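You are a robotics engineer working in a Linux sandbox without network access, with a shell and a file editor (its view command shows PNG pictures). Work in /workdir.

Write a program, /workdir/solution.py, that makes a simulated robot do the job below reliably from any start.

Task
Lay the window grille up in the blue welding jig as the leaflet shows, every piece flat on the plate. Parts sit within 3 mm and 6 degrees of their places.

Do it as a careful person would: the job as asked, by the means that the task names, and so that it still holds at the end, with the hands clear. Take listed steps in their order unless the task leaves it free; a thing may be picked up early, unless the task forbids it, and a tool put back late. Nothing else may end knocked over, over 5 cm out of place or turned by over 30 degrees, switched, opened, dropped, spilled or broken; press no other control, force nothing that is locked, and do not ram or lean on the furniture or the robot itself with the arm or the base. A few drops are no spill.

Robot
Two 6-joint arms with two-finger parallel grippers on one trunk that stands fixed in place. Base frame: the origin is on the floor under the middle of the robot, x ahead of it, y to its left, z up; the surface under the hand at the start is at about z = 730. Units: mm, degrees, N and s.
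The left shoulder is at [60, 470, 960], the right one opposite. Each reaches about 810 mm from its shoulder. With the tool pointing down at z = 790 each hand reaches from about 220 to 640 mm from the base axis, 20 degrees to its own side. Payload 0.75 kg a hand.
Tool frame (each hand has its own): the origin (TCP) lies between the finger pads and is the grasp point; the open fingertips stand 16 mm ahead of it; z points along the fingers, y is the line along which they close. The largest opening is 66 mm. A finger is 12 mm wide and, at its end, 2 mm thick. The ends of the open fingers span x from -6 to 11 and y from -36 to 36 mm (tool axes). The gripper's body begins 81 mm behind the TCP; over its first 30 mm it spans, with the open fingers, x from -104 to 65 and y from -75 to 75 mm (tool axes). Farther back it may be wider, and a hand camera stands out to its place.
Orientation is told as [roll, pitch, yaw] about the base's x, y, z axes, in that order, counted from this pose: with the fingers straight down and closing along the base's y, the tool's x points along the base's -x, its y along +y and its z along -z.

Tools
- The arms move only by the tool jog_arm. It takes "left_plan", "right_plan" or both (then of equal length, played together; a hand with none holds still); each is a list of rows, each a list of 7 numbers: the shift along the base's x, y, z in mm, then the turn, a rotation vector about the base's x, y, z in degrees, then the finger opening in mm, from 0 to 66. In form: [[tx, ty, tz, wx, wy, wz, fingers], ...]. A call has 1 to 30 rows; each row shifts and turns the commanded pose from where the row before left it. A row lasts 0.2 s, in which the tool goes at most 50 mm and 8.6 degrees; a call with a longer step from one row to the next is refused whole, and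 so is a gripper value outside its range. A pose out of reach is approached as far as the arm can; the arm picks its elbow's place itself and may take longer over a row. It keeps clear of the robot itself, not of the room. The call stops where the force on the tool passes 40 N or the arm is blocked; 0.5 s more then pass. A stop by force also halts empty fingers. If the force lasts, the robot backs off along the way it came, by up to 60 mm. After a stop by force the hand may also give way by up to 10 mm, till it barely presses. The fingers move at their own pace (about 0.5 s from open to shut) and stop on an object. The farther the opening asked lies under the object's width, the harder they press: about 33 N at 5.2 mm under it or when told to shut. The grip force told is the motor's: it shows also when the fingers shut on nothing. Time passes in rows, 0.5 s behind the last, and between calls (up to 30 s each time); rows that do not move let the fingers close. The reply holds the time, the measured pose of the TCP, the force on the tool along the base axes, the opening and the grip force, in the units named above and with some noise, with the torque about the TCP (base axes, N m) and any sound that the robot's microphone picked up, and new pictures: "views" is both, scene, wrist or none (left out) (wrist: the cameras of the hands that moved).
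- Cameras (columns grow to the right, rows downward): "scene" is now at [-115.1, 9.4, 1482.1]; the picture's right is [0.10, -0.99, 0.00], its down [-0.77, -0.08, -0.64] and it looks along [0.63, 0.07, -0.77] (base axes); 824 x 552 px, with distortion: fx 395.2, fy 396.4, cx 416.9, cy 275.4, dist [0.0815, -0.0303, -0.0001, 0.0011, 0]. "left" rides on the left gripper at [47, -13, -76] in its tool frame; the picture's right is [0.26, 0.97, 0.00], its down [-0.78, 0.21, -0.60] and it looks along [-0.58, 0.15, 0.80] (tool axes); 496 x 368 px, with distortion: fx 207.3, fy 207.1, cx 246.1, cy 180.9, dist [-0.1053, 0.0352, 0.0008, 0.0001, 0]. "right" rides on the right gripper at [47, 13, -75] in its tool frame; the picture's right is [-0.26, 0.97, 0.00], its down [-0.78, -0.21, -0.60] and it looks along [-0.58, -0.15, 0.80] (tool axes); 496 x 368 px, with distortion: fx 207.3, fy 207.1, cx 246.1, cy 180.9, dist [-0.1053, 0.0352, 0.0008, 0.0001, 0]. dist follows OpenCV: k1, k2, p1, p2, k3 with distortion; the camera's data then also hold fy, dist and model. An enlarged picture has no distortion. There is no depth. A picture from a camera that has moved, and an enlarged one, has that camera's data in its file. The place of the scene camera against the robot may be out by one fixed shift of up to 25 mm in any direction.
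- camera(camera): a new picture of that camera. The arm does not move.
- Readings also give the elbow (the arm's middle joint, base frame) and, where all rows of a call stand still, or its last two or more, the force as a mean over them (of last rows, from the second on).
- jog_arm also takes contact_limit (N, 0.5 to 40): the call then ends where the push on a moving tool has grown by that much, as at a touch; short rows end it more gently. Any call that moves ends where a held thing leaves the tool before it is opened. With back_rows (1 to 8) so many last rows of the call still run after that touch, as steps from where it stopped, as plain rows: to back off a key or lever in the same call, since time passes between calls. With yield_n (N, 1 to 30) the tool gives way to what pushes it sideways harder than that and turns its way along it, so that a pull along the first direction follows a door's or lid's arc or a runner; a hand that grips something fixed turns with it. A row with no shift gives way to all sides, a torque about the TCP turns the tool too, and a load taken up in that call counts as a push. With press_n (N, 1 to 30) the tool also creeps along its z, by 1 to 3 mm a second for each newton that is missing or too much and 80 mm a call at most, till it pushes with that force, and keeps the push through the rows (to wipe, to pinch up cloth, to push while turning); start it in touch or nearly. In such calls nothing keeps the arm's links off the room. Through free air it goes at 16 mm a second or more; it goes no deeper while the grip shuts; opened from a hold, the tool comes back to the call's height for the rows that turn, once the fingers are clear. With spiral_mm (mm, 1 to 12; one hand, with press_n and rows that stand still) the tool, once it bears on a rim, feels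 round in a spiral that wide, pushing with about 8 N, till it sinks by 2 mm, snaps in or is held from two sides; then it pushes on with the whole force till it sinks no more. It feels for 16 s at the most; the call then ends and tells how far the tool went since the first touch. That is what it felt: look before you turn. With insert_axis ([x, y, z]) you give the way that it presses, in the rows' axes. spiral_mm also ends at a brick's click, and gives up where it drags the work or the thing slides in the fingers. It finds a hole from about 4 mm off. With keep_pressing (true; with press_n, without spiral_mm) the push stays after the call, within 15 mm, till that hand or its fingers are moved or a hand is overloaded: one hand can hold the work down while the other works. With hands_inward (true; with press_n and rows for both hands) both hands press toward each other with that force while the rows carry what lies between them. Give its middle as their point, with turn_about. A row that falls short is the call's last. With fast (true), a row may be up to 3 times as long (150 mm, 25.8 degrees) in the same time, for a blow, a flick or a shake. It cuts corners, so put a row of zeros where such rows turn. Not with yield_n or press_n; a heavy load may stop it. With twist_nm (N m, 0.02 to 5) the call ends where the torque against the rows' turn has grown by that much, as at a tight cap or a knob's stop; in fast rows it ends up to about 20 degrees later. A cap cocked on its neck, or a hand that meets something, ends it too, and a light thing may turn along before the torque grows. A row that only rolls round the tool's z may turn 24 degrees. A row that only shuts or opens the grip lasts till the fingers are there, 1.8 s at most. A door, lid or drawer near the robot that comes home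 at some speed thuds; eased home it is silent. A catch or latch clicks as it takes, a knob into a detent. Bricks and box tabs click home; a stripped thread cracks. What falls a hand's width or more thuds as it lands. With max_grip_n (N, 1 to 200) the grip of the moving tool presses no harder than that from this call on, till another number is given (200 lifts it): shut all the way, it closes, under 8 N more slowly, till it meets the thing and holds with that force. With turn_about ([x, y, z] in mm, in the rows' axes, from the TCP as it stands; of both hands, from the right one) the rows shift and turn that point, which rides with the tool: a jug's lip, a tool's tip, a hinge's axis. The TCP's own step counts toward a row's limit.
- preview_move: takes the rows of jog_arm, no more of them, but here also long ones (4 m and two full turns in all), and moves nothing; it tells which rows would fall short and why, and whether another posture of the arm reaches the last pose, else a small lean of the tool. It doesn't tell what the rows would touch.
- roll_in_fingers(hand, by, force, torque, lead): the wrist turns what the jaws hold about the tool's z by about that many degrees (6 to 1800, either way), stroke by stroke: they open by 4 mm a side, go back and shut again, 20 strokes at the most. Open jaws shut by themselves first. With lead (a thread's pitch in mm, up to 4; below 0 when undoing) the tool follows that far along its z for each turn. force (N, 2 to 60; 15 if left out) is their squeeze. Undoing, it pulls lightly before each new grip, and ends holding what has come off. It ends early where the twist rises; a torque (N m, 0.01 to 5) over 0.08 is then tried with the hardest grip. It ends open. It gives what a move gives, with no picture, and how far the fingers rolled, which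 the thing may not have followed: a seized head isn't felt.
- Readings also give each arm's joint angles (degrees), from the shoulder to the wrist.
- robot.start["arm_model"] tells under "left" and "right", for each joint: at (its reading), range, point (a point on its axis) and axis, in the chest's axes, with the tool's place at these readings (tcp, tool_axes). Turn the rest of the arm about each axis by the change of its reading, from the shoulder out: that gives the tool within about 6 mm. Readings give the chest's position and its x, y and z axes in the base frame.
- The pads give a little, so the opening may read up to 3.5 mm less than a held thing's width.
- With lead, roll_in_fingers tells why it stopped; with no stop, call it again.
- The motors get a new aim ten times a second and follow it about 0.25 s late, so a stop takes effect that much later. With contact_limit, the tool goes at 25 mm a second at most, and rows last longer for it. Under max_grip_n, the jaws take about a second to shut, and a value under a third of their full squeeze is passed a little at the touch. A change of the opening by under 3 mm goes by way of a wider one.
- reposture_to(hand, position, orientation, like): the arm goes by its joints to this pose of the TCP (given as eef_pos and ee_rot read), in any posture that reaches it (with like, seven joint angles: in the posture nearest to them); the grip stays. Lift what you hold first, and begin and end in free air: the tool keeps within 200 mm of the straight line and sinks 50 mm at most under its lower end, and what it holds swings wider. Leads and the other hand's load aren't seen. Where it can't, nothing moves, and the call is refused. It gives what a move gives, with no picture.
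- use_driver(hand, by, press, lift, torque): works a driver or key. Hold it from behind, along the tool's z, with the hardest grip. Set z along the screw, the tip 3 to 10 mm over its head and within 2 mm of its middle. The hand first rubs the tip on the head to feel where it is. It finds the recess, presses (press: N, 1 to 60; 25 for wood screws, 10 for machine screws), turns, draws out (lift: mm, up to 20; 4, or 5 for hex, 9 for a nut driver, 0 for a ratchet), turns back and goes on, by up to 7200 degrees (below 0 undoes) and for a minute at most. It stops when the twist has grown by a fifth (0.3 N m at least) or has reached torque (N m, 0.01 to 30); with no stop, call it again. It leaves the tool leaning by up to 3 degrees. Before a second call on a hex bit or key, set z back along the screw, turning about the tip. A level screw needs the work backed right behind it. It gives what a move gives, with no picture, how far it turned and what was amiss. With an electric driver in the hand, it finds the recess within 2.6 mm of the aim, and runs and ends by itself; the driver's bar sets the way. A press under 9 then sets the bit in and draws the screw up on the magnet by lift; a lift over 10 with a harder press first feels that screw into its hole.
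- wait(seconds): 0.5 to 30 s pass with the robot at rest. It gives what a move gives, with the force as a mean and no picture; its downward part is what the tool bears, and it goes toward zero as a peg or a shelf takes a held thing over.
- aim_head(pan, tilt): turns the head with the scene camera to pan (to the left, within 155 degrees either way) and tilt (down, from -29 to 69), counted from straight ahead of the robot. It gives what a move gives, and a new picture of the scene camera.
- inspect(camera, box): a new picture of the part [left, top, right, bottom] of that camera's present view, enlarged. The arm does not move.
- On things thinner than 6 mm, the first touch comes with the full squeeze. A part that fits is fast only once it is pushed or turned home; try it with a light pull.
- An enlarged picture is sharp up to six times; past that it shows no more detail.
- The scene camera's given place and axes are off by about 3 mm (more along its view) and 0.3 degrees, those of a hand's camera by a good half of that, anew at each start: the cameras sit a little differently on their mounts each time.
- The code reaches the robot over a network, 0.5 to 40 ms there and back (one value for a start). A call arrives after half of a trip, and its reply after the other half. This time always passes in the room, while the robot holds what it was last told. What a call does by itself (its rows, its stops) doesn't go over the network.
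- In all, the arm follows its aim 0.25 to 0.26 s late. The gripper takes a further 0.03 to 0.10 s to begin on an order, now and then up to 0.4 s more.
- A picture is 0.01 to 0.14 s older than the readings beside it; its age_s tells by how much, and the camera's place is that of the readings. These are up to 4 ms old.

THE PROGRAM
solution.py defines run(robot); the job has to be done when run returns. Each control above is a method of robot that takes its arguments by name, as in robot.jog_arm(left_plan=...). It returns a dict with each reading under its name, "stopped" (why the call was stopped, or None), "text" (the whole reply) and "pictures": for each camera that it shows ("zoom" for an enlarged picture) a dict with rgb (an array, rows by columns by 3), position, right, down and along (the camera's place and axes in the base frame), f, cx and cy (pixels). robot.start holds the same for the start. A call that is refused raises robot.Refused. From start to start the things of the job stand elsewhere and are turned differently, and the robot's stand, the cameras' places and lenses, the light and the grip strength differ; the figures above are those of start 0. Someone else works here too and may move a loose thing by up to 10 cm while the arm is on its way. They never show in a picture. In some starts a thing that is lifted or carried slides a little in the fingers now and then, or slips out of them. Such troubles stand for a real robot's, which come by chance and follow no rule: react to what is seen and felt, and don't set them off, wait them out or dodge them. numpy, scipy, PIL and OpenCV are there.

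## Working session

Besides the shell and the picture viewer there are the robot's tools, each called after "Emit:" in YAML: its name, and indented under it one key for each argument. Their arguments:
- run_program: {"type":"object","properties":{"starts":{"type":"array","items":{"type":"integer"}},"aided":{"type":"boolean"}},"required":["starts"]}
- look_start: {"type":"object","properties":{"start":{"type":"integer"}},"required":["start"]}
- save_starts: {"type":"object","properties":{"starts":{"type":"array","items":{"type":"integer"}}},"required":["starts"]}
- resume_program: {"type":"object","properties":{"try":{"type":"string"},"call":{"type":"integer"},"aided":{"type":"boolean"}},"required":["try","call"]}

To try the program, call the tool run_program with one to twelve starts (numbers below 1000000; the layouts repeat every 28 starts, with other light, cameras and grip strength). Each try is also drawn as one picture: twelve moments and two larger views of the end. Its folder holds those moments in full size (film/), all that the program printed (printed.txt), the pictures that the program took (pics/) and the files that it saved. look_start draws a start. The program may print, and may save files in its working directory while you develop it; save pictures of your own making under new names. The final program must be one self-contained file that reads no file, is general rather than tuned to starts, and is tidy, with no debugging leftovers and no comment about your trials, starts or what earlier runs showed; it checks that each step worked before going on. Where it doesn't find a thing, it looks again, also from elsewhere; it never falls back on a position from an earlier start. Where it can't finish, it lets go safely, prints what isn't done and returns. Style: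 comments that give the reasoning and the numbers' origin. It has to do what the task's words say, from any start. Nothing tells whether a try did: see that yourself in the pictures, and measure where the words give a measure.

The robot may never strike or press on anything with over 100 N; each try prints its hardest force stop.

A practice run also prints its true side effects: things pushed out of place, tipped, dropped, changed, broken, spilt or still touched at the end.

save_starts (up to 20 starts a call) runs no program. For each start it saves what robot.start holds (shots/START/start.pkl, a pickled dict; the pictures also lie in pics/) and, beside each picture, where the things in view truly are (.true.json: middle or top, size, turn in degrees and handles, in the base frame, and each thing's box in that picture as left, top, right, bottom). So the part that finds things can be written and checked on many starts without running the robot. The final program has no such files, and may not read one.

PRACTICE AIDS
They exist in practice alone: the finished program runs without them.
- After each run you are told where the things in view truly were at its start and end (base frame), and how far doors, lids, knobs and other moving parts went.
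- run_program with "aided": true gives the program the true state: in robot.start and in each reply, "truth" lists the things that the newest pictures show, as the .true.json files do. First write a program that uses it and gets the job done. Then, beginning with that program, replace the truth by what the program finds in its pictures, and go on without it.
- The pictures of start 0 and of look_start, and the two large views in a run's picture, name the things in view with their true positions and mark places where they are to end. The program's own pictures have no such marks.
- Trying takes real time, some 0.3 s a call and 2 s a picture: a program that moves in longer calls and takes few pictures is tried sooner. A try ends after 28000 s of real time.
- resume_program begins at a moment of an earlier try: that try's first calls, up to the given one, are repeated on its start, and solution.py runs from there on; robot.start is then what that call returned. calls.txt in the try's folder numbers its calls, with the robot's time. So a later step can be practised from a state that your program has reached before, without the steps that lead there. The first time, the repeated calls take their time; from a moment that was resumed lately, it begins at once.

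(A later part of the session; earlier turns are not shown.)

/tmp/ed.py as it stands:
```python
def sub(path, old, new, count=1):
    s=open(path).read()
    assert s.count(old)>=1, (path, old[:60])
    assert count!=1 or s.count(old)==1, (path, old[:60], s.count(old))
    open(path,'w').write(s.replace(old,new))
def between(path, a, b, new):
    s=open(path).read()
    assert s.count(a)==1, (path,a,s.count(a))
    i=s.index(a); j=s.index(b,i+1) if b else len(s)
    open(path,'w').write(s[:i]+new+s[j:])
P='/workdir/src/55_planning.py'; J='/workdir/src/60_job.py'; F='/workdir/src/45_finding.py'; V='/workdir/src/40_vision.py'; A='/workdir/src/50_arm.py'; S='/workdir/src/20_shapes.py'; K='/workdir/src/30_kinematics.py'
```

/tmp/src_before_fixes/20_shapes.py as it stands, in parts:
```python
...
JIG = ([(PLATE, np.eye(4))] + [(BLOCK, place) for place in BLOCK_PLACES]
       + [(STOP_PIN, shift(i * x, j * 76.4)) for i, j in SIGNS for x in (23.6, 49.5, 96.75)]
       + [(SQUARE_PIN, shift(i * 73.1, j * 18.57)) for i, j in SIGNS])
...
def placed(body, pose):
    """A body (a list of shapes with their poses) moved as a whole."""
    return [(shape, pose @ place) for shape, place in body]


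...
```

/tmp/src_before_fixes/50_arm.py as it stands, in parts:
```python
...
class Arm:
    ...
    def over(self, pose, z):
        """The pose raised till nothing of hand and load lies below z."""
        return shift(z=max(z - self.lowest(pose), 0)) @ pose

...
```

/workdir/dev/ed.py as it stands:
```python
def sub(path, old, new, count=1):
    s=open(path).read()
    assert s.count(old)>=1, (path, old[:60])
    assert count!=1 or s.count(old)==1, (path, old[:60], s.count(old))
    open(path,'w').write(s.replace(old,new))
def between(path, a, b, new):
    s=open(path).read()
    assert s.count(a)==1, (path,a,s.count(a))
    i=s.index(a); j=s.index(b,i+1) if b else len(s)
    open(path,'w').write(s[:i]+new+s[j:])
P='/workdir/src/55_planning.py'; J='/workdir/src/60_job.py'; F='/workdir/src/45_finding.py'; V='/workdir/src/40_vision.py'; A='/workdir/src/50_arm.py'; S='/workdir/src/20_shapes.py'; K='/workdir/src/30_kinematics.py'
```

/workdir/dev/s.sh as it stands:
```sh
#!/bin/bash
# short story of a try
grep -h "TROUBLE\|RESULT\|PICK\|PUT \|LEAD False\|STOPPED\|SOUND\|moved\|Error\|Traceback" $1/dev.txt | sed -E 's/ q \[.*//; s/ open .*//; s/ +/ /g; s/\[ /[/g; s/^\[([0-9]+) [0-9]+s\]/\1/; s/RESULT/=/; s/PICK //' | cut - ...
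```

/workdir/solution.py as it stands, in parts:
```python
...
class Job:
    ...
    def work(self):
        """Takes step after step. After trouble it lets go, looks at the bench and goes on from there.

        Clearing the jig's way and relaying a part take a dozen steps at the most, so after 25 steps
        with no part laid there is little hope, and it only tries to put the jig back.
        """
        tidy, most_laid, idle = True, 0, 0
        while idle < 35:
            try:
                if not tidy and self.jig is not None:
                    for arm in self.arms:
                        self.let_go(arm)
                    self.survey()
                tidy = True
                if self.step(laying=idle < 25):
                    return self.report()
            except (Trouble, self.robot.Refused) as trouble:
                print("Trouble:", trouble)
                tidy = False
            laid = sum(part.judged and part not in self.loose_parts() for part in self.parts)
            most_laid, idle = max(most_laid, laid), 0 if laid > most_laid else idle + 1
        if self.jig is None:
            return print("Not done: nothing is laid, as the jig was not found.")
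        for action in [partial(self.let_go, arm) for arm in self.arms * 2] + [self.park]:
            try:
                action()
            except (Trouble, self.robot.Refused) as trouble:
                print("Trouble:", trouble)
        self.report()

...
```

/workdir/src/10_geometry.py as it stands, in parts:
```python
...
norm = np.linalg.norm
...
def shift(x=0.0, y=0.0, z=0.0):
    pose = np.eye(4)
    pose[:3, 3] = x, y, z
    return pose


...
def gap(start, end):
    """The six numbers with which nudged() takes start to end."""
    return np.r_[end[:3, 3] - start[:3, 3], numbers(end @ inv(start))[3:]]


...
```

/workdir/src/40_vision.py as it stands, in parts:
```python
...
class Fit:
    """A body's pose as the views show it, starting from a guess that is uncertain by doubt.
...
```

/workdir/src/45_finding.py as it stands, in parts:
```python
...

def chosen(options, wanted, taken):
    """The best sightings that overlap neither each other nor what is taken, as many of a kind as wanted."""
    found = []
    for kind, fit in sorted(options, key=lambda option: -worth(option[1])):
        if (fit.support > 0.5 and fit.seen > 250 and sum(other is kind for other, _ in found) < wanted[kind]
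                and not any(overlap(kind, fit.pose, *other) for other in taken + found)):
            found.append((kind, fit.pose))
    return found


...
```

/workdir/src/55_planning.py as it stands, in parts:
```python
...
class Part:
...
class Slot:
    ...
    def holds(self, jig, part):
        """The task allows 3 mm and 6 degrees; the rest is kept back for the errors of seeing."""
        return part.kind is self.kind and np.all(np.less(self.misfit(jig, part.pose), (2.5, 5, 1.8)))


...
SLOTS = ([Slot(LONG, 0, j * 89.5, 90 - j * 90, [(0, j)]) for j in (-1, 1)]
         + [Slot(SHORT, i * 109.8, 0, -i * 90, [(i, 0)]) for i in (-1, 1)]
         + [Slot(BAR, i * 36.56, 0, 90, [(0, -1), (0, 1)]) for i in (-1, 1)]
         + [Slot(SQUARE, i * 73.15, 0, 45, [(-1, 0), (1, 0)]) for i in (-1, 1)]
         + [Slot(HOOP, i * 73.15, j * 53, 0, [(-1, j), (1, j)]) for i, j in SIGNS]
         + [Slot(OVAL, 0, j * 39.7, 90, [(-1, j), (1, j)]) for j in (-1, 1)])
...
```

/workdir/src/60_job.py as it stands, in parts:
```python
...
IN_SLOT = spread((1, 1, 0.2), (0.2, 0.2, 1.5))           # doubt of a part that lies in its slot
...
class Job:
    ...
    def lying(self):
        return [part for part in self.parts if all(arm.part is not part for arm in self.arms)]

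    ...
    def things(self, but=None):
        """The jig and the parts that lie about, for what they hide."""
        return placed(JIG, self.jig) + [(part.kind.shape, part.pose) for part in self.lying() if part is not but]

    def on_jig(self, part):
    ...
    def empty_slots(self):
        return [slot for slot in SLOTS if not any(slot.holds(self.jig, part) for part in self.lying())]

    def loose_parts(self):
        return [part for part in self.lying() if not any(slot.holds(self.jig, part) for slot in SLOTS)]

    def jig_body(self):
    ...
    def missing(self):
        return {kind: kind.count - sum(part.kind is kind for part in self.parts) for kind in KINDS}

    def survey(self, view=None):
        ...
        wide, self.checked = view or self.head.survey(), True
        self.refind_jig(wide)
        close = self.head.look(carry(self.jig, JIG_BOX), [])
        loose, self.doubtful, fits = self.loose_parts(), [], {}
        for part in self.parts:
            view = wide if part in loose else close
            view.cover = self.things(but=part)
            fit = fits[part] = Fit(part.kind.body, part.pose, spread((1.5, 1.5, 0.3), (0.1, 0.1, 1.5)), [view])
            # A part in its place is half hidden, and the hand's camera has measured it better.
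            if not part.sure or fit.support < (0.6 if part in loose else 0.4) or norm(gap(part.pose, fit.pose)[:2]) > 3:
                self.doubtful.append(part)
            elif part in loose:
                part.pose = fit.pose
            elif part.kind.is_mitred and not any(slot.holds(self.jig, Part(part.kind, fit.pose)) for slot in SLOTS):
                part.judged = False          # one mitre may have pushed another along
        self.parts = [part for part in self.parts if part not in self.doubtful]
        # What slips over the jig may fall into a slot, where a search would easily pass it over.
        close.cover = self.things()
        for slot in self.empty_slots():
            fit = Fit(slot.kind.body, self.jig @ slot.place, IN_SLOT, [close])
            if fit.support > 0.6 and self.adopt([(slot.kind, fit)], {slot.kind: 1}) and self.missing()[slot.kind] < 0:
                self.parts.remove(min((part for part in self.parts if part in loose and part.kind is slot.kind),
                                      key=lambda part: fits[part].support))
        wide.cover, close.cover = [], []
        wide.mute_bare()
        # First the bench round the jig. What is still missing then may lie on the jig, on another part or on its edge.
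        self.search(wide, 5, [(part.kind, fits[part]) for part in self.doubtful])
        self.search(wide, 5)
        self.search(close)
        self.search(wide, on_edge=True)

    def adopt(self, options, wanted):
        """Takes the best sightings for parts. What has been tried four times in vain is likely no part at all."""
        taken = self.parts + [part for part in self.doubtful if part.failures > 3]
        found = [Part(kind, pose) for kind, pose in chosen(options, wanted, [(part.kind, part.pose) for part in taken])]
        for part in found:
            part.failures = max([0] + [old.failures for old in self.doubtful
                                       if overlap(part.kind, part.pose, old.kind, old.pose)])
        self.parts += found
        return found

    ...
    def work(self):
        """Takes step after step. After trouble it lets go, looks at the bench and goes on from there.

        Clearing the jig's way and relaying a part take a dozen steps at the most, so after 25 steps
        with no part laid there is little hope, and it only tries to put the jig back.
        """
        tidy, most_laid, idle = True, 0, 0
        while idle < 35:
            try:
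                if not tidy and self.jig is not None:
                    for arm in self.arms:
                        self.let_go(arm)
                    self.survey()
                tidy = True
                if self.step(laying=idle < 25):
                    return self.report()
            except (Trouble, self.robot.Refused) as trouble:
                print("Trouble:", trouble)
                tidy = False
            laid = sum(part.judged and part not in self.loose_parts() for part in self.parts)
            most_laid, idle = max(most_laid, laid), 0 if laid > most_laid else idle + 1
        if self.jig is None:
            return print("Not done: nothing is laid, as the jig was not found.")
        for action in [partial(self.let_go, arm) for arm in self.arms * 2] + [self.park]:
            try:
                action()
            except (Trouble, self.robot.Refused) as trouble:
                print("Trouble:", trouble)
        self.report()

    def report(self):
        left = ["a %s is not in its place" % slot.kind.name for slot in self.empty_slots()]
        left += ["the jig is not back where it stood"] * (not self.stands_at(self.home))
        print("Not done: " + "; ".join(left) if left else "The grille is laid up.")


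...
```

```bash
cd /workdir; PYTHONPATH=dev python3 - <<'EOF'
from ed import *
sub(J,'''        """The jig and the parts that lie about, for what they hide."""
        return placed(JIG, self.jig) + [(part.kind.shape, part.pose) for part in self.lying() if part is not but]
''','''        """The jig and the parts that lie about, for what they hide. The plate, set 1 mm low, hides no edge on it."""
        parts = [(part.kind.shape, part.pose) for part in self.lying() if part is not but]
        return placed(JIG, shift(z=-1) @ self.jig) + parts
''')
between(J,'''            # A part in its place is half hidden, and the hand's camera has measured it better.''','''        self.parts = [part for part in self.parts if part not in self.doubtful]''',
'''            seen = fit.support > (0.6 if part in loose else 0.4) and norm(gap(part.pose, fit.pose)[:2]) < 3
            if not part.sure or part in loose and not seen:
                self.doubtful.append(part)
            elif part in loose:
                part.pose = fit.pose
            elif not seen or part.kind.is_mitred and not self.in_place(Part(part.kind, fit.pose)):
                # One mitre may have pushed another along. But a part in its place is half hidden from
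                # here, so a hand's camera has the last word.
                part.judged = False
''')
sub(J,'''    def loose_parts(self):
        return [part for part in self.lying() if not any(slot.holds(self.jig, part) for slot in SLOTS)]
''','''    def in_place(self, part):
        return any(slot.holds(self.jig, part) for slot in SLOTS)

    def loose_parts(self):
        return [part for part in self.lying() if not self.in_place(part)]
''')
between(J,'''        # What slips over the jig may fall into a slot''','''                self.parts.remove(min(''',
'''        # What slips over the jig may fall into a slot, where a search would easily pass it over.
        # The jig's own edges give an empty slot up to 0.4 of a tube's support, and 0.25 of a ring's.
        close.cover = self.things()
        for slot in self.empty_slots():
            fit, least = Fit(slot.kind.body, self.jig @ slot.place, IN_SLOT, [close]), 0.6 if slot.kind.is_tube else 0.4
            if self.adopt([(slot.kind, fit)], {slot.kind: 1}, least) and self.missing()[slot.kind] < 0:
''')
sub(J,'def adopt(self, options, wanted):','def adopt(self, options, wanted, least=0.5):')
sub(J,'''        taken = self.parts + [part for part in self.doubtful if part.failures > 3]
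        found = [Part(kind, pose) for kind, pose in chosen(options, wanted, [(part.kind, part.pose) for part in taken])]
''','''        taken = [(part.kind, part.pose) for part in self.parts + [old for old in self.doubtful if old.failures > 3]]
        found = [Part(kind, pose) for kind, pose in chosen(options, wanted, taken, least)]
''')
sub(F,'def chosen(options, wanted, taken):','def chosen(options, wanted, taken, least):')
sub(F,'if (fit.support > 0.5 and fit.seen > 250','if (fit.support > least and fit.seen > 250')
sub(J,'''        left = ["a %s is not in its place" % slot.kind.name for slot in self.empty_slots()]
''','''        left = ["a %s is not in its place" % slot.kind.name for slot in self.empty_slots()]
        left += ["a %s is not checked" % part.kind.name for part in self.lying() if self.in_place(part) and not part.judged]
''')
sub(J,"laid = sum(part.judged and part not in self.loose_parts() for part in self.parts)","laid = sum(part.judged and self.in_place(part) for part in self.lying())")
EOF
sed -n '/def survey/,/def search(/p' src/60_job.py; grep -n "chosen(" src/* dev/*.py | head; sed -n 140,340p src/55_planning.py
```

```text
    def survey(self, view=None):
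        """Looks at the whole bench: checks what is known and searches for what is missing or doubtful."""
        self.park()
        wide, self.checked = view or self.head.survey(), True
        self.refind_jig(wide)
        close = self.head.look(carry(self.jig, JIG_BOX), [])
        loose, self.doubtful, fits = self.loose_parts(), [], {}
        for part in self.parts:
            view = wide if part in loose else close
            view.cover = self.things(but=part)
            fit = fits[part] = Fit(part.kind.body, part.pose, spread((1.5, 1.5, 0.3), (0.1, 0.1, 1.5)), [view])
            seen = fit.support > (0.6 if part in loose else 0.4) and norm(gap(part.pose, fit.pose)[:2]) < 3
            if not part.sure or part in loose and not seen:
                self.doubtful.append(part)
            elif part in loose:
                part.pose = fit.pose
            elif not seen or part.kind.is_mitred and not self.in_place(Part(part.kind, fit.pose)):
                # One mitre may have pushed another along. But a part in its place is half hidden from
                # here, so a hand's camera has the last word.
                part.judged = False
        self.parts = [part for part in self.parts if part not in self.doubtful]
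        # What slips over the jig may fall into a slot, where a search would easily pass it over.
        # The jig's own edges give an empty slot up to 0.4 of a tube's support, and 0.25 of a ring's.
        close.cover = self.things()
        for slot in self.empty_slots():
            fit, least = Fit(slot.kind.body, self.jig @ slot.place, IN_SLOT, [close]), 0.6 if slot.kind.is_tube else 0.4
            if self.adopt([(slot.kind, fit)], {slot.kind: 1}, least) and self.missing()[slot.kind] < 0:
                self.parts.remove(min((part for part in self.parts if part in loose and part.kind is slot.kind),
                                      key=lambda part: fits[part].support))
        wide.cover, close.cover = [], []
        wide.mute_bare()
        # First the bench round the jig. What is still missing then may lie on the jig, on another part or on its edge.
        self.search(wide, 5, [(part.kind, fits[part]) for part in self.doubtful])
        self.search(wide, 5)
        self.search(close)
        self.search(wide, on_edge=True)

    def adopt(self, options, wanted, least=0.5):
        """Takes the best sightings for parts. What has been tried four times in vain is likely no part at all."""
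        taken = [(part.kind, part.pose) for part in self.parts + [old for old in self.doubtful if old.failures > 3]]
        found = [Part(kind, pose) for kind, pose in chosen(options, wanted, taken, least)]
        for part in found:
            part.failures = max([0] + [old.failures for old in self.doubtful
                                       if overlap(part.kind, part.pose, old.kind, old.pose)])
        self.parts += found
        return found

    def search(self, view, margin=-200, options=(), on_edge=False):
src/45_finding.py:173:def chosen(options, wanted, taken, least):
src/60_job.py:164:        found = [Part(kind, pose) for kind, pose in chosen(options, wanted, taken, least)]
dev/sol_020.py:720:def chosen(options, wanted, taken):
dev/sol_020.py:1491:            for kind, pose in chosen(options, wanted, [(part.kind, part.pose) for part in self.parts + phantoms]):
dev/sol_024.py:727:def chosen(options, wanted, taken):
dev/sol_024.py:1518:        found = [Part(kind, pose) for kind, pose in chosen(options, wanted, [(part.kind, part.pose) for part in taken])]
                              opening, width, bool(roll), plain and not roll and lean < 50,
                              cost + extra + ((lean + 5) / 28) ** 2))
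        (self.poses, self.shut, self.depths, self.openings, self.widths, self.rolled, self.plain,
         self.costs) = map(np.array, zip(*table))


GRASPS = {kind: Grasps(kind) for kind in KINDS}


def strain(q):
    """What a posture costs: one near a limit leaves no room to correct, and beyond it is none."""
    room = leeway(q)
    return np.where(room > 0, (np.maximum(38 - q[..., 2], 0) / 13) ** 2 + 1 / (0.3 + 0.5 * abs(room)), np.inf)


def blade_points():
    """Points all over the last 31 mm of one finger, close enough not to miss a ring's wall."""
    tip, root = np.array(FINGER_SECTIONS[:2], float)
    return np.array([[x, y, z] for share in (0, 0.1, 0.2, 0.3, 0.45, 0.6, 0.8, 1)
                     for z, x0, x1, y0, y1 in [tip + share * (root - tip)]
                     for x in np.linspace(x0, x1, 4) for y in (y0, y1)])


class Ground:
    """The height of the bench and of all that lies on it, for each square millimetre."""

    CORNER = np.array([100, -750])
    BLADE = blade_points()
    BULK = np.concatenate([a + np.outer(np.linspace(0, 1, 7), b - a) for a, b, _, _ in PALM.edges
                           if min(a[2], b[2]) > -90])

    def __init__(self, jig, board, parts):
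        self.table, self.middle = board[2, 3] - SLAB, board[1, 3]
        self.heights = np.full((850, 1500), self.table, np.float32)
        self.heights[:70] += 130                                   # the robot's own platform
        solids = [carry(pose, shape.points) for shape, pose in placed(BOARD, board) + placed(JIG, jig)]
        for part in parts:
            pieces = part.kind.shape.solids
            if part.kind.is_tube:                                  # in slices, as it may slope
                cuts = np.linspace(-1, 1, 13) * pieces[0][:, 0].max()
                pieces = [np.clip(pieces[0], (a, -10, -10), (b, 10, 10)) for a, b in zip(cuts, cuts[1:])]
            solids += [carry(part.pose, piece) for piece in pieces]
        for solid in sorted(solids, key=lambda solid: solid[:, 2].max()):
            self.paint(solid, solid[:, 2].max())
        self.widened = {}

    def paint(self, points, z):
        outline = cv2.convexHull(np.rint(8 * (points[:, 1::-1] - self.CORNER[::-1])).astype(np.int32))
        cv2.fillConvexPoly(self.heights, outline, float(z), shift=3)

    def spans(self, points):
        """Which points are over the table, which reaches 190 mm past the board's left end and 270 past its right."""
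        return abs(points[..., 1] - self.middle + 40) < 665

    def under(self, points, margin):
        """The greatest height within a margin of each point."""
        if margin not in self.widened:
            disc = cv2.getStructuringElement(cv2.MORPH_ELLIPSE, (2 * margin + 1,) * 2)
            self.widened[margin] = cv2.dilate(self.heights, disc)
        cells = np.clip(np.rint(points[..., :2] - self.CORNER), 0, np.array(self.heights.shape) - 1).astype(int)
        return self.widened[margin][cells[..., 0], cells[..., 1]]

    @classmethod
    def blades(cls, tools, openings):
        blade = cls.BLADE + np.multiply.outer(np.broadcast_to(openings, len(tools)), [[0, 0.5, 0]])
        return carry(tools, np.concatenate([blade, blade * [1, -1, 1]], 1))

    def admits(self, tools, openings, margin=2):
        """Whether a hand that comes straight down to each of these poses stays clear of everything."""
        blades, bulk = self.blades(tools, openings), carry(tools, self.BULK)
        return ((blades[..., 2] > self.under(blades, margin) + 1).all(1)
                & (bulk[..., 2] > self.under(bulk, 12) + 5).all(1))


def cheapest(costs, check):
    """The index of the lowest cost that passes a dearer check, or None."""
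    order = np.argsort(costs, axis=None)[:np.isfinite(costs).sum()]
    for i in range(0, len(order), 200):
        index = np.unravel_index(order[i:i + 200], costs.shape)
        passed = np.flatnonzero(check(*index))
        if len(passed):
            return tuple(k[passed[0]] for k in index)
    return None


def laying_costs(arm, slot, jig, grasps, ground, eye, graze=0):
    """What it costs to lay a part in a slot, for each of its spins, the slot's ways and these grasps.

    The fingertips may graze what is under them by so many mm; the soft arm just stays that much higher.
    """
    tools = (jig @ slot.ways)[None, :, :, None] @ (slot.kind.spins[:, None] @ grasps)[:, None, None]
    costs = strain(arm.solve(tools)).max(2)
    # Levelling swings the wrist away from the low side. Toward the shoulder, that would turn it back.
    outward = unit(tools[:, :, 0, :, :2, 3] - SHOULDERS[arm.side][:2])
    sides = unit((jig @ slot.ways)[:, 1, :2, 3] - (jig @ slot.ways)[:, 0, :2, 3] + 1e-6)
    costs += 1.5 * np.maximum((outward * sides[:, None]).sum(-1), 0) * (not slot.kind.is_mitred)
    if slot.kind.is_tube:
        # Only the scene camera, at eye, can tell where a tube's ends are.
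        ends = carry(inv(grasps), corners(np.array([-1, 1]) * (slot.kind.shape.radius - 8), [0], [10]))
        eyes = np.repeat(carry(inv(tools[:, :, 0]), eye[None]), 2, -2)
        hidden = PALM.hides(np.broadcast_to(ends, eyes.shape).reshape(-1, 3), eyes.reshape(-1, 3), 0)
        costs += 2.5 * hidden.reshape(*costs.shape, 2).all(-1)
    index = np.nonzero(np.isfinite(costs))
    for step, room in ((1, 0), (-1, 8)):
        clear = ground.admits(shift(z=graze) @ tools[:, :, step][index], slot.kind.width + room, 1)
        costs[tuple(k[~clear] for k in index)] = np.inf
    return costs


def best_pick(arm, part, ground, onward):
    """The cheapest grasp of a part, given what each will cost later: cost, its number, the tool's pose."""
    grasps = GRASPS[part.kind]
    tools = part.frame @ part.kind.spins[:, None] @ grasps.poses
    costs = strain(arm.solve(tools)) + grasps.costs + onward + part.whim(tools.shape[:2])
    index = cheapest(costs, lambda spin, grasp: ground.admits(tools[spin, grasp], grasps.openings[grasp]))
    return (np.inf, None, None) if index is None else (costs[index], index[1], tools[index])


def hooks(arm, part, ground):
    """The cheapest ways to get the shut fingertips into a ring or behind a tube: each with its cost, its
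    offset along the part, the level direction back to the hand, and the tool's pose."""
    kind, found = part.kind, []
    table = list(itertools.product(range(-6, 46, 3), (0, 15, *range(24, 58, 3)), (11, 7, 4)))
    hands = np.array([shift(beyond, 0, 10 - depth) @ turn(y=-slant) @ DOWN @ shift(*-TIP) for beyond, slant, depth in table])
    extras = np.array([beyond / 40 + (slant / 45) ** 2 + (11 - depth) ** 2 / 8 for beyond, slant, depth in table])
    last = kind.shape.radius - (25 if kind.is_mitred else 10)
    offsets = np.outer((-1, 1), np.arange(30, last, 20)).ravel() if kind.is_tube else [0]
    across = unit(part.frame[:2, 1 if kind.is_tube else 2])
    for offset, yaw in itertools.product(offsets, range(0, 360, 15)):
        site = shift(*carry(part.pose, (offset, 0, 0))) @ turn(z=yaw)
        # At more than 45 degrees to a flat side the fingertips would slide along it.
        if abs(site[:2, 0] @ across) > 0.7 or not (kind.is_tube or part.on_edge):
            tools = site @ hands
            costs = strain(arm.solve(tools)) + extras + part.whim(len(tools))
            best = cheapest(costs, lambda i: ground.admits(tools[i], HOOK, 3))
            found += [] if best is None else [(costs[best], offset, -site[:3, 0], tools[best])]
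    return sorted(found, key=lambda hook: hook[0])[:10]


def best_rake(arm, part, ground, others, onward):
    """The cheapest way to draw a part nearer, as with a rake; others is the ground without it.

    That takes no exact aim and allows more slant than a grasp. Gives the cost, with that of the grasp
    that is to follow, and the tool's first and last pose.
    """
    edges = carry(part.pose, np.linspace(*part.kind.shape.edges[:, :2].swapaxes(0, 1), 14).reshape(-1, 3))
    passable, best = np.maximum(others.under(edges, 4), part.pose[2, 3] - 5), (np.inf, None, None)
    for cost, offset, back, start in hooks(arm, part, ground):
        for length in range(15, 151, 15):
            # As it comes nearer the hand rights itself, or the wrist would run out of bend.
            move, righting = shift(*length * back), min(length / 6, tilt(start)) * np.cross(back, [0, 0, 1])
            end = move @ nudged(start @ shift(*TIP), np.r_[0, 0, 0, righting]) @ shift(*-TIP)
            if offset:
                # A tube swings round its farther end.
                pivot, site = carry(part.pose, [(-np.sign(offset) * part.kind.shape.radius, 0, 0), (offset, 0, 0)])
                move = shift(*pivot) @ turn(z=swing(site - pivot, site + length * back - pivot)) @ shift(*-pivot)
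            swept = carry(move, edges)
            if not (np.all(others.under(swept, 4) <= passable) and np.all(others.spans(swept) & (swept[:, 0] > 260))
                    and leeway(arm.solve(end)) > 0 and others.admits(end[None], HOOK)):
                break
            if length % 30 == 0:
                drawn = Part(part.kind, shift(*(move @ part.pose)[:3, 3]) @ turn(z=heading(move @ part.frame)))
                # Where no grasp follows, a long pull at least makes the next rake easier.
                total = RAKE + cost + min(best_pick(arm, drawn, others, onward)[0] + length / 100, 30 - length / 30)
                best = min(best, (total, start, end), key=lambda rake: rake[0])
    return best


def tipped_over(kind, grasp):
    """For a tube that was taken up on its side: the ways to hold it over the spot where it is to lie.

    The hand cannot lie flat, so it sets the tube on its edge, 38 degrees short of the quarter turn.
    That is 7 degrees past the balance and keeps the palm some 15 mm off the bench.
    """
    side = np.sign(grasp[1, 3])
    return shift(0, -10 * side, -8.5) @ turn(x=38 * side) @ shift(0, 10 * side, 10) @ kind.flips @ grasp


def free_spots(kind, ground, board, jig, count):
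    """Random level poses where a part would lie steady and touch nothing, and what each costs."""
    # The table reaches 110 mm in front of the board and 190 mm past its left end; 80 mm past its
    # right end lies a cloth.
    low, high = np.array([250, board[1, 3] - 490]), np.array([750, board[1, 3] + 600])
    places = np.r_[RANDOM.uniform(low, high - (110, 0), (16000, 2)), carry(jig, RANDOM.uniform(-70, 70, (4000, 3)))[:, :2]]
    poses = flat_poses(*places.T, 0, heading(jig) + 15 * RANDOM.integers(24, size=len(places)))
    a, b = kind.shape.points[:, :2].max(0)
    feet = ground.under(carry(poses, corners((-0.7 * a, 0, 0.7 * a), (-b - 4, b + 4), [0])), 0)
    poses[:, 2, 3] = feet.min(1) + 10
    poses = poses[(np.ptp(feet, axis=1) < 1) & (feet.min(1) < jig[2, 3] + 1)]
    grid = corners(np.linspace(-a, a, int(a / 4) + 2), np.linspace(-b, b, int(b / 4) + 2), [0])
    points = carry(poses, grid[norm(grid[:, :2] / (a, b), axis=1) < (1.05 if kind in (HOOP, OVAL) else 2)])
    level = poses[:, 2, 3] - 10
    good = (ground.under(points, 6).max(1) < level + 1) & ((points[..., :2] > low) & (points[..., :2] < high)).all((1, 2))
    costs = 1.5 * (ground.under(points, 20).max(1) > level + 1) + 1.0 * (level > jig[2, 3] - 1)
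    chosen = RANDOM.permutation(np.flatnonzero(good))[:count]
    return poses[chosen], costs[chosen]
```

```bash
cd /workdir; for s in 84 85 87 90; do echo == $s; dev/s.sh runs/027_start$s 70 | grep -v "^[0-9]* \(left\|right\) " | sed 's/ ok \[\([^ ]*\) .*/ \1/; s/STOPPED.*/SLIP/; s/TROUBLE the arm.*//; s/ slant.*//' | awk '{printf "%s; ", $0} END {print ""}'; done; cat src/50_arm.py
```

```text
== 84
62 PUT SHORT(415,301,771 y90 t0); 87 PUT OVAL(408,-249,771 y60 t0); 113 PUT SQUARE(507,239,771 y120 t0); 146 moved [427.1 1.9 773.1 0.1 0.1 90.1]; 189 = LONG 0.7; 209 PUT LONG(482,525,759 y-150 t0); 248 = LONG 1.7; 284 LEAD False; 302 = SHORT 0.3; 322 PUT SHORT(268,-3,759 y-90 t0); 364 = SHORT 0.2; 376 SLIP; 376 ; 380 TROUBLE the square-cut tube does not show in the hand; 382 TROUBLE the square-cut tube does not show in the hand; 421 = BAR 0.3; 421 RAKE left BAR(661,351,771 y91 t0); 473 = BAR 0.4; 483 SLIP; 483 ; 488 TROUBLE the brass square does not show in the hand; 490 TROUBLE the brass square does not show in the hand; 527 = SQUARE 1.0; 553 = SQUARE BAD [0.4 1.0 2.1] [0.1 0.3 0.9]; 579 = SQUARE 1.0; 602 = HOOP 0.4; 628 = HOOP 1.3; 641 SLIP; 641 ; 643 TROUBLE the round hoop does not show in the hand; 678 = HOOP 0.3; 678 RAKE right HOOP(613,-338,787 y-128 t90); 722 = HOOP 0.9; 746 = OVAL 0.3; 772 = OVAL 0.2; 806 moved [573.0 1.9 773.1 0.1 0.1 89.7]; 
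== 85
61 PUT LONG(533,443,752 y-30 t0); 86 PUT SHORT(433,436,752 y-30 t0); 113 PUT BAR(519,266,764 y-90 t0); 139 PUT HOOP(439,-289,764 y15 t0); 167 PUT OVAL(500,-332,764 y-105 t0); 200 moved [428.0 -12.6 765.7 0.1 0.1 89.6]; 240 = LONG 1.0; 240 RAKE left LONG(699,290,765 y-85 t1); 242 TROUBLE the long mitred tube is not where it was; 252 RAKE left LONG(690,210,764 y-84 t0); 289 PUT LONG(597,444,752 y-30 t0); 336 = LONG 0.2; 376 = SHORT 1.0; 395 PUT SHORT(272,83,752 y-90 t0); 439 = SHORT 0.7; 469 = BAR 0.5; 503 = BAR 0.6; 525 = SQUARE 1.4; 553 = SQUARE 1.4; 580 = HOOP 0.7; 613 = HOOP 1.2; 642 SNUG [2.3 0.0 0.1]; 651 = HOOP 1.6; 683 SNUG [1.9 0.0 -0.0]; 692 = HOOP 1.4; 719 = OVAL 0.1; 746 = OVAL 0.8; 782 moved [582.0 -82.7 765.7 0.2 0.0 89.8]; 
== 87
55 PUT HOOP(400,-208,769 y105 t0); 79 PUT OVAL(433,370,769 y150 t0); 105 PUT OVAL(538,-311,769 y165 t0); 136 moved [427.4 12.3 771.3 0.1 0.1 89.9]; 157 SLIP; 157 ; 162 TROUBLE the long mitred tube does not show in the hand; 164 TROUBLE the long mitred tube does not show in the hand; 195 PUT LONG(412,568,757 y15 t0); 237 = LONG 0.7; 237 RAKE left LONG(663,356,770 y-90 t0); 289 = LONG 1.0; 322 LEAD False; 342 = SHORT 1.1; 362 PUT SHORT(266,-36,757 y90 t0); 374 TROUBLE the short mitred tube is not where it was; 410 = SHORT 0.3; 450 = BAR 0.3; 481 = BAR 1.0; 504 = SQUARE 0.9; 531 = SQUARE 0.6; 555 = HOOP 0.1; 583 = HOOP 0.2; 606 = HOOP 0.8; 629 = HOOP 0.5; 657 = OVAL 0.5; 692 = OVAL 0.5; 729 moved [567.4 62.7 771.3 0.2 0.1 90.6]; 
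== 90
61 PUT LONG(424,476,754 y-30 t0); 87 PUT SHORT(479,271,766 y-120 t0); 110 PUT OVAL(432,-264,766 y-120 t0); 144 moved [426.9 -11.6 768.1 0.1 0.1 89.9]; 157 TROUBLE the long mitred tube is not where it was; 201 = LONG 0.7; 201 RAKE left LONG(732,313,767 y126 t1); 240 PUT LONG(327,415,754 y90 t0); 287 = LONG 0.2; 321 LEAD False; 344 LEAD False; 369 = SHORT 0.8; 389 PUT SHORT(267,62,754 y-90 t0); 433 = SHORT 0.7; 473 = BAR 0.2; 506 = BAR BAD [1.5 0.0 2.2] [0.0 1.5 1.7]; 535 = BAR 0.3; 559 = SQUARE BAD [1.2 0.6 2.1] [-0.4 -1.1 0.9]; 584 = SQUARE 1.0; 609 = SQUARE 1.1; 635 = HOOP 0.9; 659 = HOOP 1.0; 690 = HOOP 0.3; 717 = HOOP 1.0; 742 = OVAL 0.3; 742 RAKE right OVAL(743,-381,766 y108 t0); 786 = OVAL 0.2; 817 moved [575.3 -49.3 768.1 0.2 0.1 90.3]; 


# ----------------------------------------------------------------------------------------------
# An arm. Its readings are some degrees off, so it learns its errors from pictures of the jig, and
# its joints stick, so its commands are given ahead of where it is to go.
# ----------------------------------------------------------------------------------------------

class Trouble(Exception):
    """A step did not go as planned, and the bench has to be looked at again."""


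# A joint comes to rest SAG + BAND short of its command when it was rising, and SAG - BAND when it
# was falling. Both were measured by moving each joint to and fro; the shoulder's grow with the
# reach and are given for half a metre.
SAG = np.array([0, -1.33, -0.52, -0.1, 0, 0.05])
BAND = np.array([0.28, 0.8, 0.42, 0.15, 0.15, 0.2])
# How large the errors may be: six joint zeros and the shoulder's flex for each metre of reach, in
# degrees, and the scene camera's shift against the robot in mm.
ERRORS = np.array([1.5, 1.5, 1.5, 2.5, 2.5, 2.5, 2.0, 10, 10, 12])
HAND_BOX = [70, 0, 426, 264]             # the part of a hand's picture that lies round the fingertips
OPEN = 66.0


def reach_of(q):
    """How far out from the shoulder the wrist stands, in metres."""
    return (UPPER_ARM * np.sin(np.radians(q[..., 1])) + FOREARM * np.sin(np.radians(q[..., 1] + q[..., 2]))) / 1000


def friction(q):
    """SAG and BAND in a posture."""
    return np.array([SAG, BAND]) * [1, 2 * reach_of(q), 1, 1, 1, 1]


def about_point(doubt, point, pose):
    """A doubt whose turns are about this point, as the doubt of the pose."""
    lever = np.eye(6)
    lever[:3, 3:] = np.radians(np.cross(np.eye(3), pose[:3, 3] - point)).T
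    return lever @ doubt


class Arm:
    def __init__(self, robot, side):
        self.robot, self.side = robot, side
        self.errors, self.covariance = np.zeros(len(ERRORS)), np.diag(ERRORS ** 2)
        self.calibrated = False
        self.read(robot.start)
        self.told_mount = self.mount = inv(self.reading) @ given_pose(robot.start["pictures"][side])
        self.command, self.opening, self.slack, self.extra = None, OPEN, np.zeros(6), 0
        self.astray = True                   # whether the command is only roughly known, as after a stop
        self.part = self.grasp = None        # what the hand holds, and the tool's pose in that part's frame

    def read(self, reply):
        self.reading = shift(*reply[self.side + "_eef_pos"])
        angles = Rotation.from_euler("xyz", reply[self.side + "_ee_rot"], degrees=True)
        self.reading[:3, :3] = angles.as_matrix() @ DOWN[:3, :3]
        self.width, self.angles = reply[self.side + "_gripper_width"], list(reply[self.side + "_joint angles"])

    # ---- Where the arm is

    @property
    def q(self):
        return joints(self.side, self.reading)

    @property
    def pose(self):
        return self.truly(self.q)

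    @staticmethod
    def bent(q, errors):
        """How far the joints truly lie from the angles q that they read."""
        return errors[:6] + np.multiply.outer(reach_of(q) - 0.5, errors[6] * np.eye(6)[1])

    def truly(self, q, errors=None):
        """The tool's pose, in the scene camera's world, when the joints read q."""
        errors = self.errors if errors is None else errors
        return shift(*errors[7:]) @ forward(self.side, q + self.bent(q, errors))

    def solve(self, poses):
        """The reverse of truly()."""
        q = joints(self.side, shift(*-self.errors[7:]) @ poses)
        return np.where(q[..., 2:3] > 0, q - self.bent(q - self.errors[:6], self.errors), q)

    def body(self):
        """Forearm and hand, for what they hide."""
        q = self.q
        upper = turn(z=q[0]) @ turn(y=q[1])
        elbow = shift(*(SHOULDERS[self.side] + self.errors[7:])) @ upper @ shift(z=UPPER_ARM) @ turn(y=q[2] - 90)
        return [(LINK, elbow)] + placed(finger_body(self.width) + [(PALM, np.eye(4))], self.pose)

    # ---- What its camera shows

    def picture(self):
        picture = self.robot.inspect(camera=self.side, box=HAND_BOX)["pictures"]["zoom"]
        self.reading = given_pose(picture) @ inv(self.told_mount)          # the arm creeps while it waits
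        return picture

    def view(self, picture, q):
        tool = self.truly(q)
        view = View(picture, tool @ self.mount, placed(finger_body(self.width), tool))
        view.q = q
        return view

    def look(self):
        picture = self.picture()
        return self.view(picture, self.q)

    def fit_mount(self, pictures):
        """The camera's place on the hand, which is told up to 3 mm wrong, from the open fingers.

        The fingers are what stays dark in all of several pictures.
        """
        grey = cv2.GaussianBlur(np.max([p["rgb"].mean(2) for p in pictures], 0), (0, 0), 0.7).astype(np.uint8)
        level = cv2.threshold(grey, 0, 255, cv2.THRESH_OTSU)[0]
        outline = np.dstack([100 + 100 * np.clip(2 * grey.astype(float) / level - 1.5, 0, 1)] * 3)
        view = View(dict(pictures[0], rgb=outline), self.told_mount)
        fit = Fit(finger_body(OPEN, BLADES), np.eye(4), spread(2, 0.03), [view])
        if fit.support > 0.45:
            self.mount = inv(fit.pose) @ self.told_mount

    def slopes(self, q, pose):
        """How each error moves the pose at which the camera shows a thing."""
        told = self.truly(q)
        return np.array([gap(pose, told @ inv(self.truly(q, self.errors + 0.01 * step)) @ pose)
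                         for step in np.eye(len(ERRORS))]).T / 0.01

    def doubt(self, q, pose):
        """How far from its pose the camera may show a thing; 0.8 mm and 0.12 degrees cannot be learnt."""
        slopes, play = self.slopes(q, pose), about_point(spread(0.8, 0.12), self.truly(q)[:3, 3], pose)
        return np.linalg.cholesky(slopes @ self.covariance @ slopes.T + play @ play.T)

    def learn(self, view, body, pose):
        """Corrects the errors by a view of a body whose pose is known, as a Kalman filter does.

        Gives the body's pose as this arm now sees it, or None if the view does not show it.
        """
        doubt = self.doubt(view.q, pose)
        fit = Fit(body, pose, doubt, [view])
        for _ in range(12 if norm(doubt[:3]) > 8 else 1):
            if fit.support > 0.62:
                break
            other = Fit(body, nudged(pose, 0.8 * doubt @ RANDOM.normal(size=6)), 0.6 * doubt, [view])
            other = Fit(body, other.pose, 0.5 * doubt, [view], search=False)
            fit = max(fit, other, key=worth)
        if fit.support < 0.5 or fit.seen < 100:
            return None
        before = doubt @ doubt.T
        gain = self.covariance @ self.slopes(view.q, pose).T @ inv(before)
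        local = inv(view.pose) @ fit.pose
        self.errors = self.errors + gain @ gap(pose, fit.pose)
        self.covariance = self.covariance - gain @ (before - fit.covariance) @ gain.T
        moved = self.truly(view.q) @ self.mount @ inv(view.pose)
        view.pose, view.cover = moved @ view.pose, placed(view.cover, moved)
        return view.pose @ local

    # ---- How it moves

    def rows(self, path, afresh=False):
        """Rows that take the joints through a path of angles.

        A joint that turns back is first led across its band. Of the lag that friction does not explain,
        about half lasts from one short move to the next; after a touch or over a long way none: afresh.
        """
        last, rows = self.q, []
        lag = joints(self.side, self.command) - last
        sag, band = friction(last)
        if afresh:
            self.slack = np.clip(lag - sag, -band, band)
        self.extra = 0 if afresh else 0.4 * self.extra + 0.6 * (lag - sag - self.slack)
        for q in path:
            sag, band = friction(q)
            self.slack, last = np.clip(self.slack + 12 * (q - last), -band, band), q
            step = gap(self.command, forward(self.side, q + sag + self.slack + self.extra))
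            count = int(max(norm(step[:3]) / 48, norm(step[3:]) / 8.2)) + 1
            step = np.r_[(step[:3] / count).round(1), (step[3:] / count).round(2)]     # as the robot rounds them
            for _ in range(count):
                rows.append([*step.tolist(), self.opening])
                self.command = nudged(self.command, step)
        return rows

    def line(self, *goals, pace=6):
        """Joint angles along straight ways through poses, at pace mm or a third as many degrees a row."""
        poses = []
        for start, goal in zip((self.pose,) + goals, goals):
            way = gap(start, goal)
            count = int(max(norm(way[:3]), 3 * norm(way[3:])) / pace) + 1
            poses += [*scattered(start, np.outer(np.arange(1, count + 1) / count, way))] + [goal] * (len(goals) > 1)
        path = self.solve(np.array(poses))
        if leeway(path[-1]) < -8:
            raise Trouble("a pose is out of reach")
        return path

    def slide(self, *goals, pace=6):
        """A short, fine move. A shoulder that turns back loses its way by some millimetres, so where
        it would have to rise by a trifle it stays, and the other joints make up for it."""
        path = self.line(*goals, pace=pace)
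        rise = np.maximum.accumulate(np.r_[self.q[1], path[:, 1]])[1:] - path[:, 1]
        if self.slack[1] > 0 and 0 < rise.max() < 0.8:
            tip = self.truly(path[-1] + np.r_[np.zeros((1, 6)), 0.01 * np.eye(6)]) @ shift(*TIP)
            effects = np.array([gap(tip[0], pose) * [1, 1, 0.5, 1, 1, 2] for pose in tip[1:]]).T
            amends = np.linalg.lstsq(np.delete(effects, 1, 1), -effects[:, 1], rcond=None)[0]
            path += np.outer(rise, np.insert(amends, 1, 1))
        play({self: self.rows(path)})

    def miss(self, goal):
        """What the fingertips still lack to a pose."""
        return gap(self.pose @ shift(*TIP), goal @ shift(*TIP))

    def pressing(self):
        """How many mm deeper the command lies than friction explains; each is worth about a newton."""
        sag, band = friction(self.q)
        lag = joints(self.side, self.command) - self.q - sag
        return -self.miss(self.truly(self.q + lag - np.clip(lag, -band, band)))[2]

    def home_in(self, goal, lowest):
        """Comes over a pose exactly, in steps that each sink a little, down to lowest mm over it."""
        for _ in range(5):
            miss = self.miss(goal)
            if norm(miss[:2]) < 0.7 and norm(miss[3:]) < 0.8:
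                break
            self.slide(shift(z=max(-miss[2] - 3, lowest)) @ goal)

    def sink(self, goal):
        """Comes down on a pose. A long move ends some millimetres astray, so a short one follows it."""
        if self.miss(goal)[2] < -8:
            self.slide(shift(z=5) @ goal)
        self.slide(goal, pace=3)

    def lowest(self, poses):
        """The height of the lowest point of hand and load at each pose."""
        points = np.concatenate([carry(place, shape.points) for shape, place in finger_body(OPEN)] + [PALM.points])
        if self.part is not None:
            points = np.r_[points, carry(inv(self.grasp), self.part.kind.shape.points)]
        return carry(poses, points)[..., 2].min(-1)

    def over(self, pose, z):
        """The pose raised till nothing of hand and load lies below z."""
        return shift(z=max(z - self.lowest(pose), 0)) @ pose

    def rise(self, z):
        """Straight up. The shoulder's band is crossed first, or the elbow would dip the hand."""
        goal = self.over(self.pose, z)
        if goal[2, 3] > self.pose[2, 3] + 6:
            play({self: self.rows(np.r_[[self.q - 0.15 * np.eye(6)[1]], self.line(goal, pace=12)], afresh=True)})

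    def travel(self, goal, z):
        """Goes joint by joint to a pose, with hand and load above z till it comes down on it."""
        self.rise(z)
        top = self.over(shift(z=12) @ goal, z)
        start, end = self.q, self.solve(top)
        if leeway(end) < -8:
            raise Trouble("a pose is out of reach")
        # At 20 degrees a second, with a soft start and end, a load does not swing in the fingers.
        share = np.linspace(0, 1, int(abs(end - start).max() / 4) + 4)[1:]
        share = share - np.sin(2 * np.pi * share) / (4 * np.pi)
        poses = self.truly(start + np.outer(share, end - start))
        poses[:, 2, 3] += np.maximum(z - self.lowest(poses), 0)
        down = scattered(top, np.outer([0, 0.4, 0.7, 1, 1], gap(top, goal)))
        play({self: self.rows(self.solve(np.r_[poses, down]), afresh=True)})

    def fingers(self, opening):
        """Opens or shuts the hand in three steps, so that it does not flick a part away."""
        steps = np.linspace(np.clip(self.width, 0, OPEN), opening, 4)[1:].round(1)
        self.opening = float(steps[-1])
        play({self: [[0] * 6 + [float(step)] for step in steps]})

    def take_command(self, pose):
        """Goes to a pose as the robot reads it. That is the one way to know the command for sure."""
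        angles = Rotation.from_matrix(pose[:3, :3] @ DOWN[:3, :3].T).as_euler("xyz", degrees=True).round(1)
        self.command, self.astray = shift(*pose[:3, 3].round(1)), False
        self.command[:3, :3] = Rotation.from_euler("xyz", angles, degrees=True).as_matrix() @ DOWN[:3, :3]
        self.read(self.robot.reposture_to(hand=self.side, position=self.command[:3, 3].tolist(),
                                          orientation=angles.tolist(), like=self.angles))


def play(plans):
    """Runs the rows of one arm, or of both together."""
    length = max(map(len, plans.values()))
    plans = {arm: rows + [[0] * 6 + [arm.opening]] * (length - len(rows)) for arm, rows in plans.items()}
    for i in range(0, length, 30):
        reply = next(iter(plans)).robot.jog_arm(
            views="none", **{arm.side + "_plan": rows[i:i + 30] for arm, rows in plans.items()})
        for arm in plans:
            arm.read(reply)
        if reply["stopped"] or "out of reach" in reply["text"]:
            for arm in plans:
                arm.command, arm.astray = forward(arm.side, arm.q + friction(arm.q)[0]), True
            raise Trouble("the arm was stopped: " + str(reply["stopped"] or "out of reach"))
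```

```bash
cd /workdir; PYTHONPATH=dev python3 - <<'EOF'
from ed import *
sub(J,'except (Trouble, self.robot.Refused) as trouble:','except mishaps as trouble:',2)
sub(J,'''        tidy, most_laid, idle = True, 0, 0
''','''        tidy, most_laid, idle = True, 0, 0
        mishaps = (Trouble, self.robot.Refused, ValueError)        # a fit to a blank picture has no solution
''')
EOF
cat build.sh; ./build.sh dev "MAX_TROUBLES=60"; python3 -m py_compile solution.py
```

```text
#!/bin/bash
# build.sh            -> final solution.py
# build.sh dev [python lines] [checkpoint file] -> with logging tail
cd /workdir
cat src/[0-9]*.py > solution.py
if [ "$1" = dev ]; then
  cat dev/tail.py >> solution.py
  if [ -n "$3" ]; then echo "STATE='$(base64 -w0 $3)'; FROM=$(basename $3 .pkl | tr -d ck); ENTRY=lambda job: job.work()" >> solution.py; fi
  echo -e "$2" >> solution.py
fi
python3 -c "import solution" && wc -l solution.py
2272 solution.py
```

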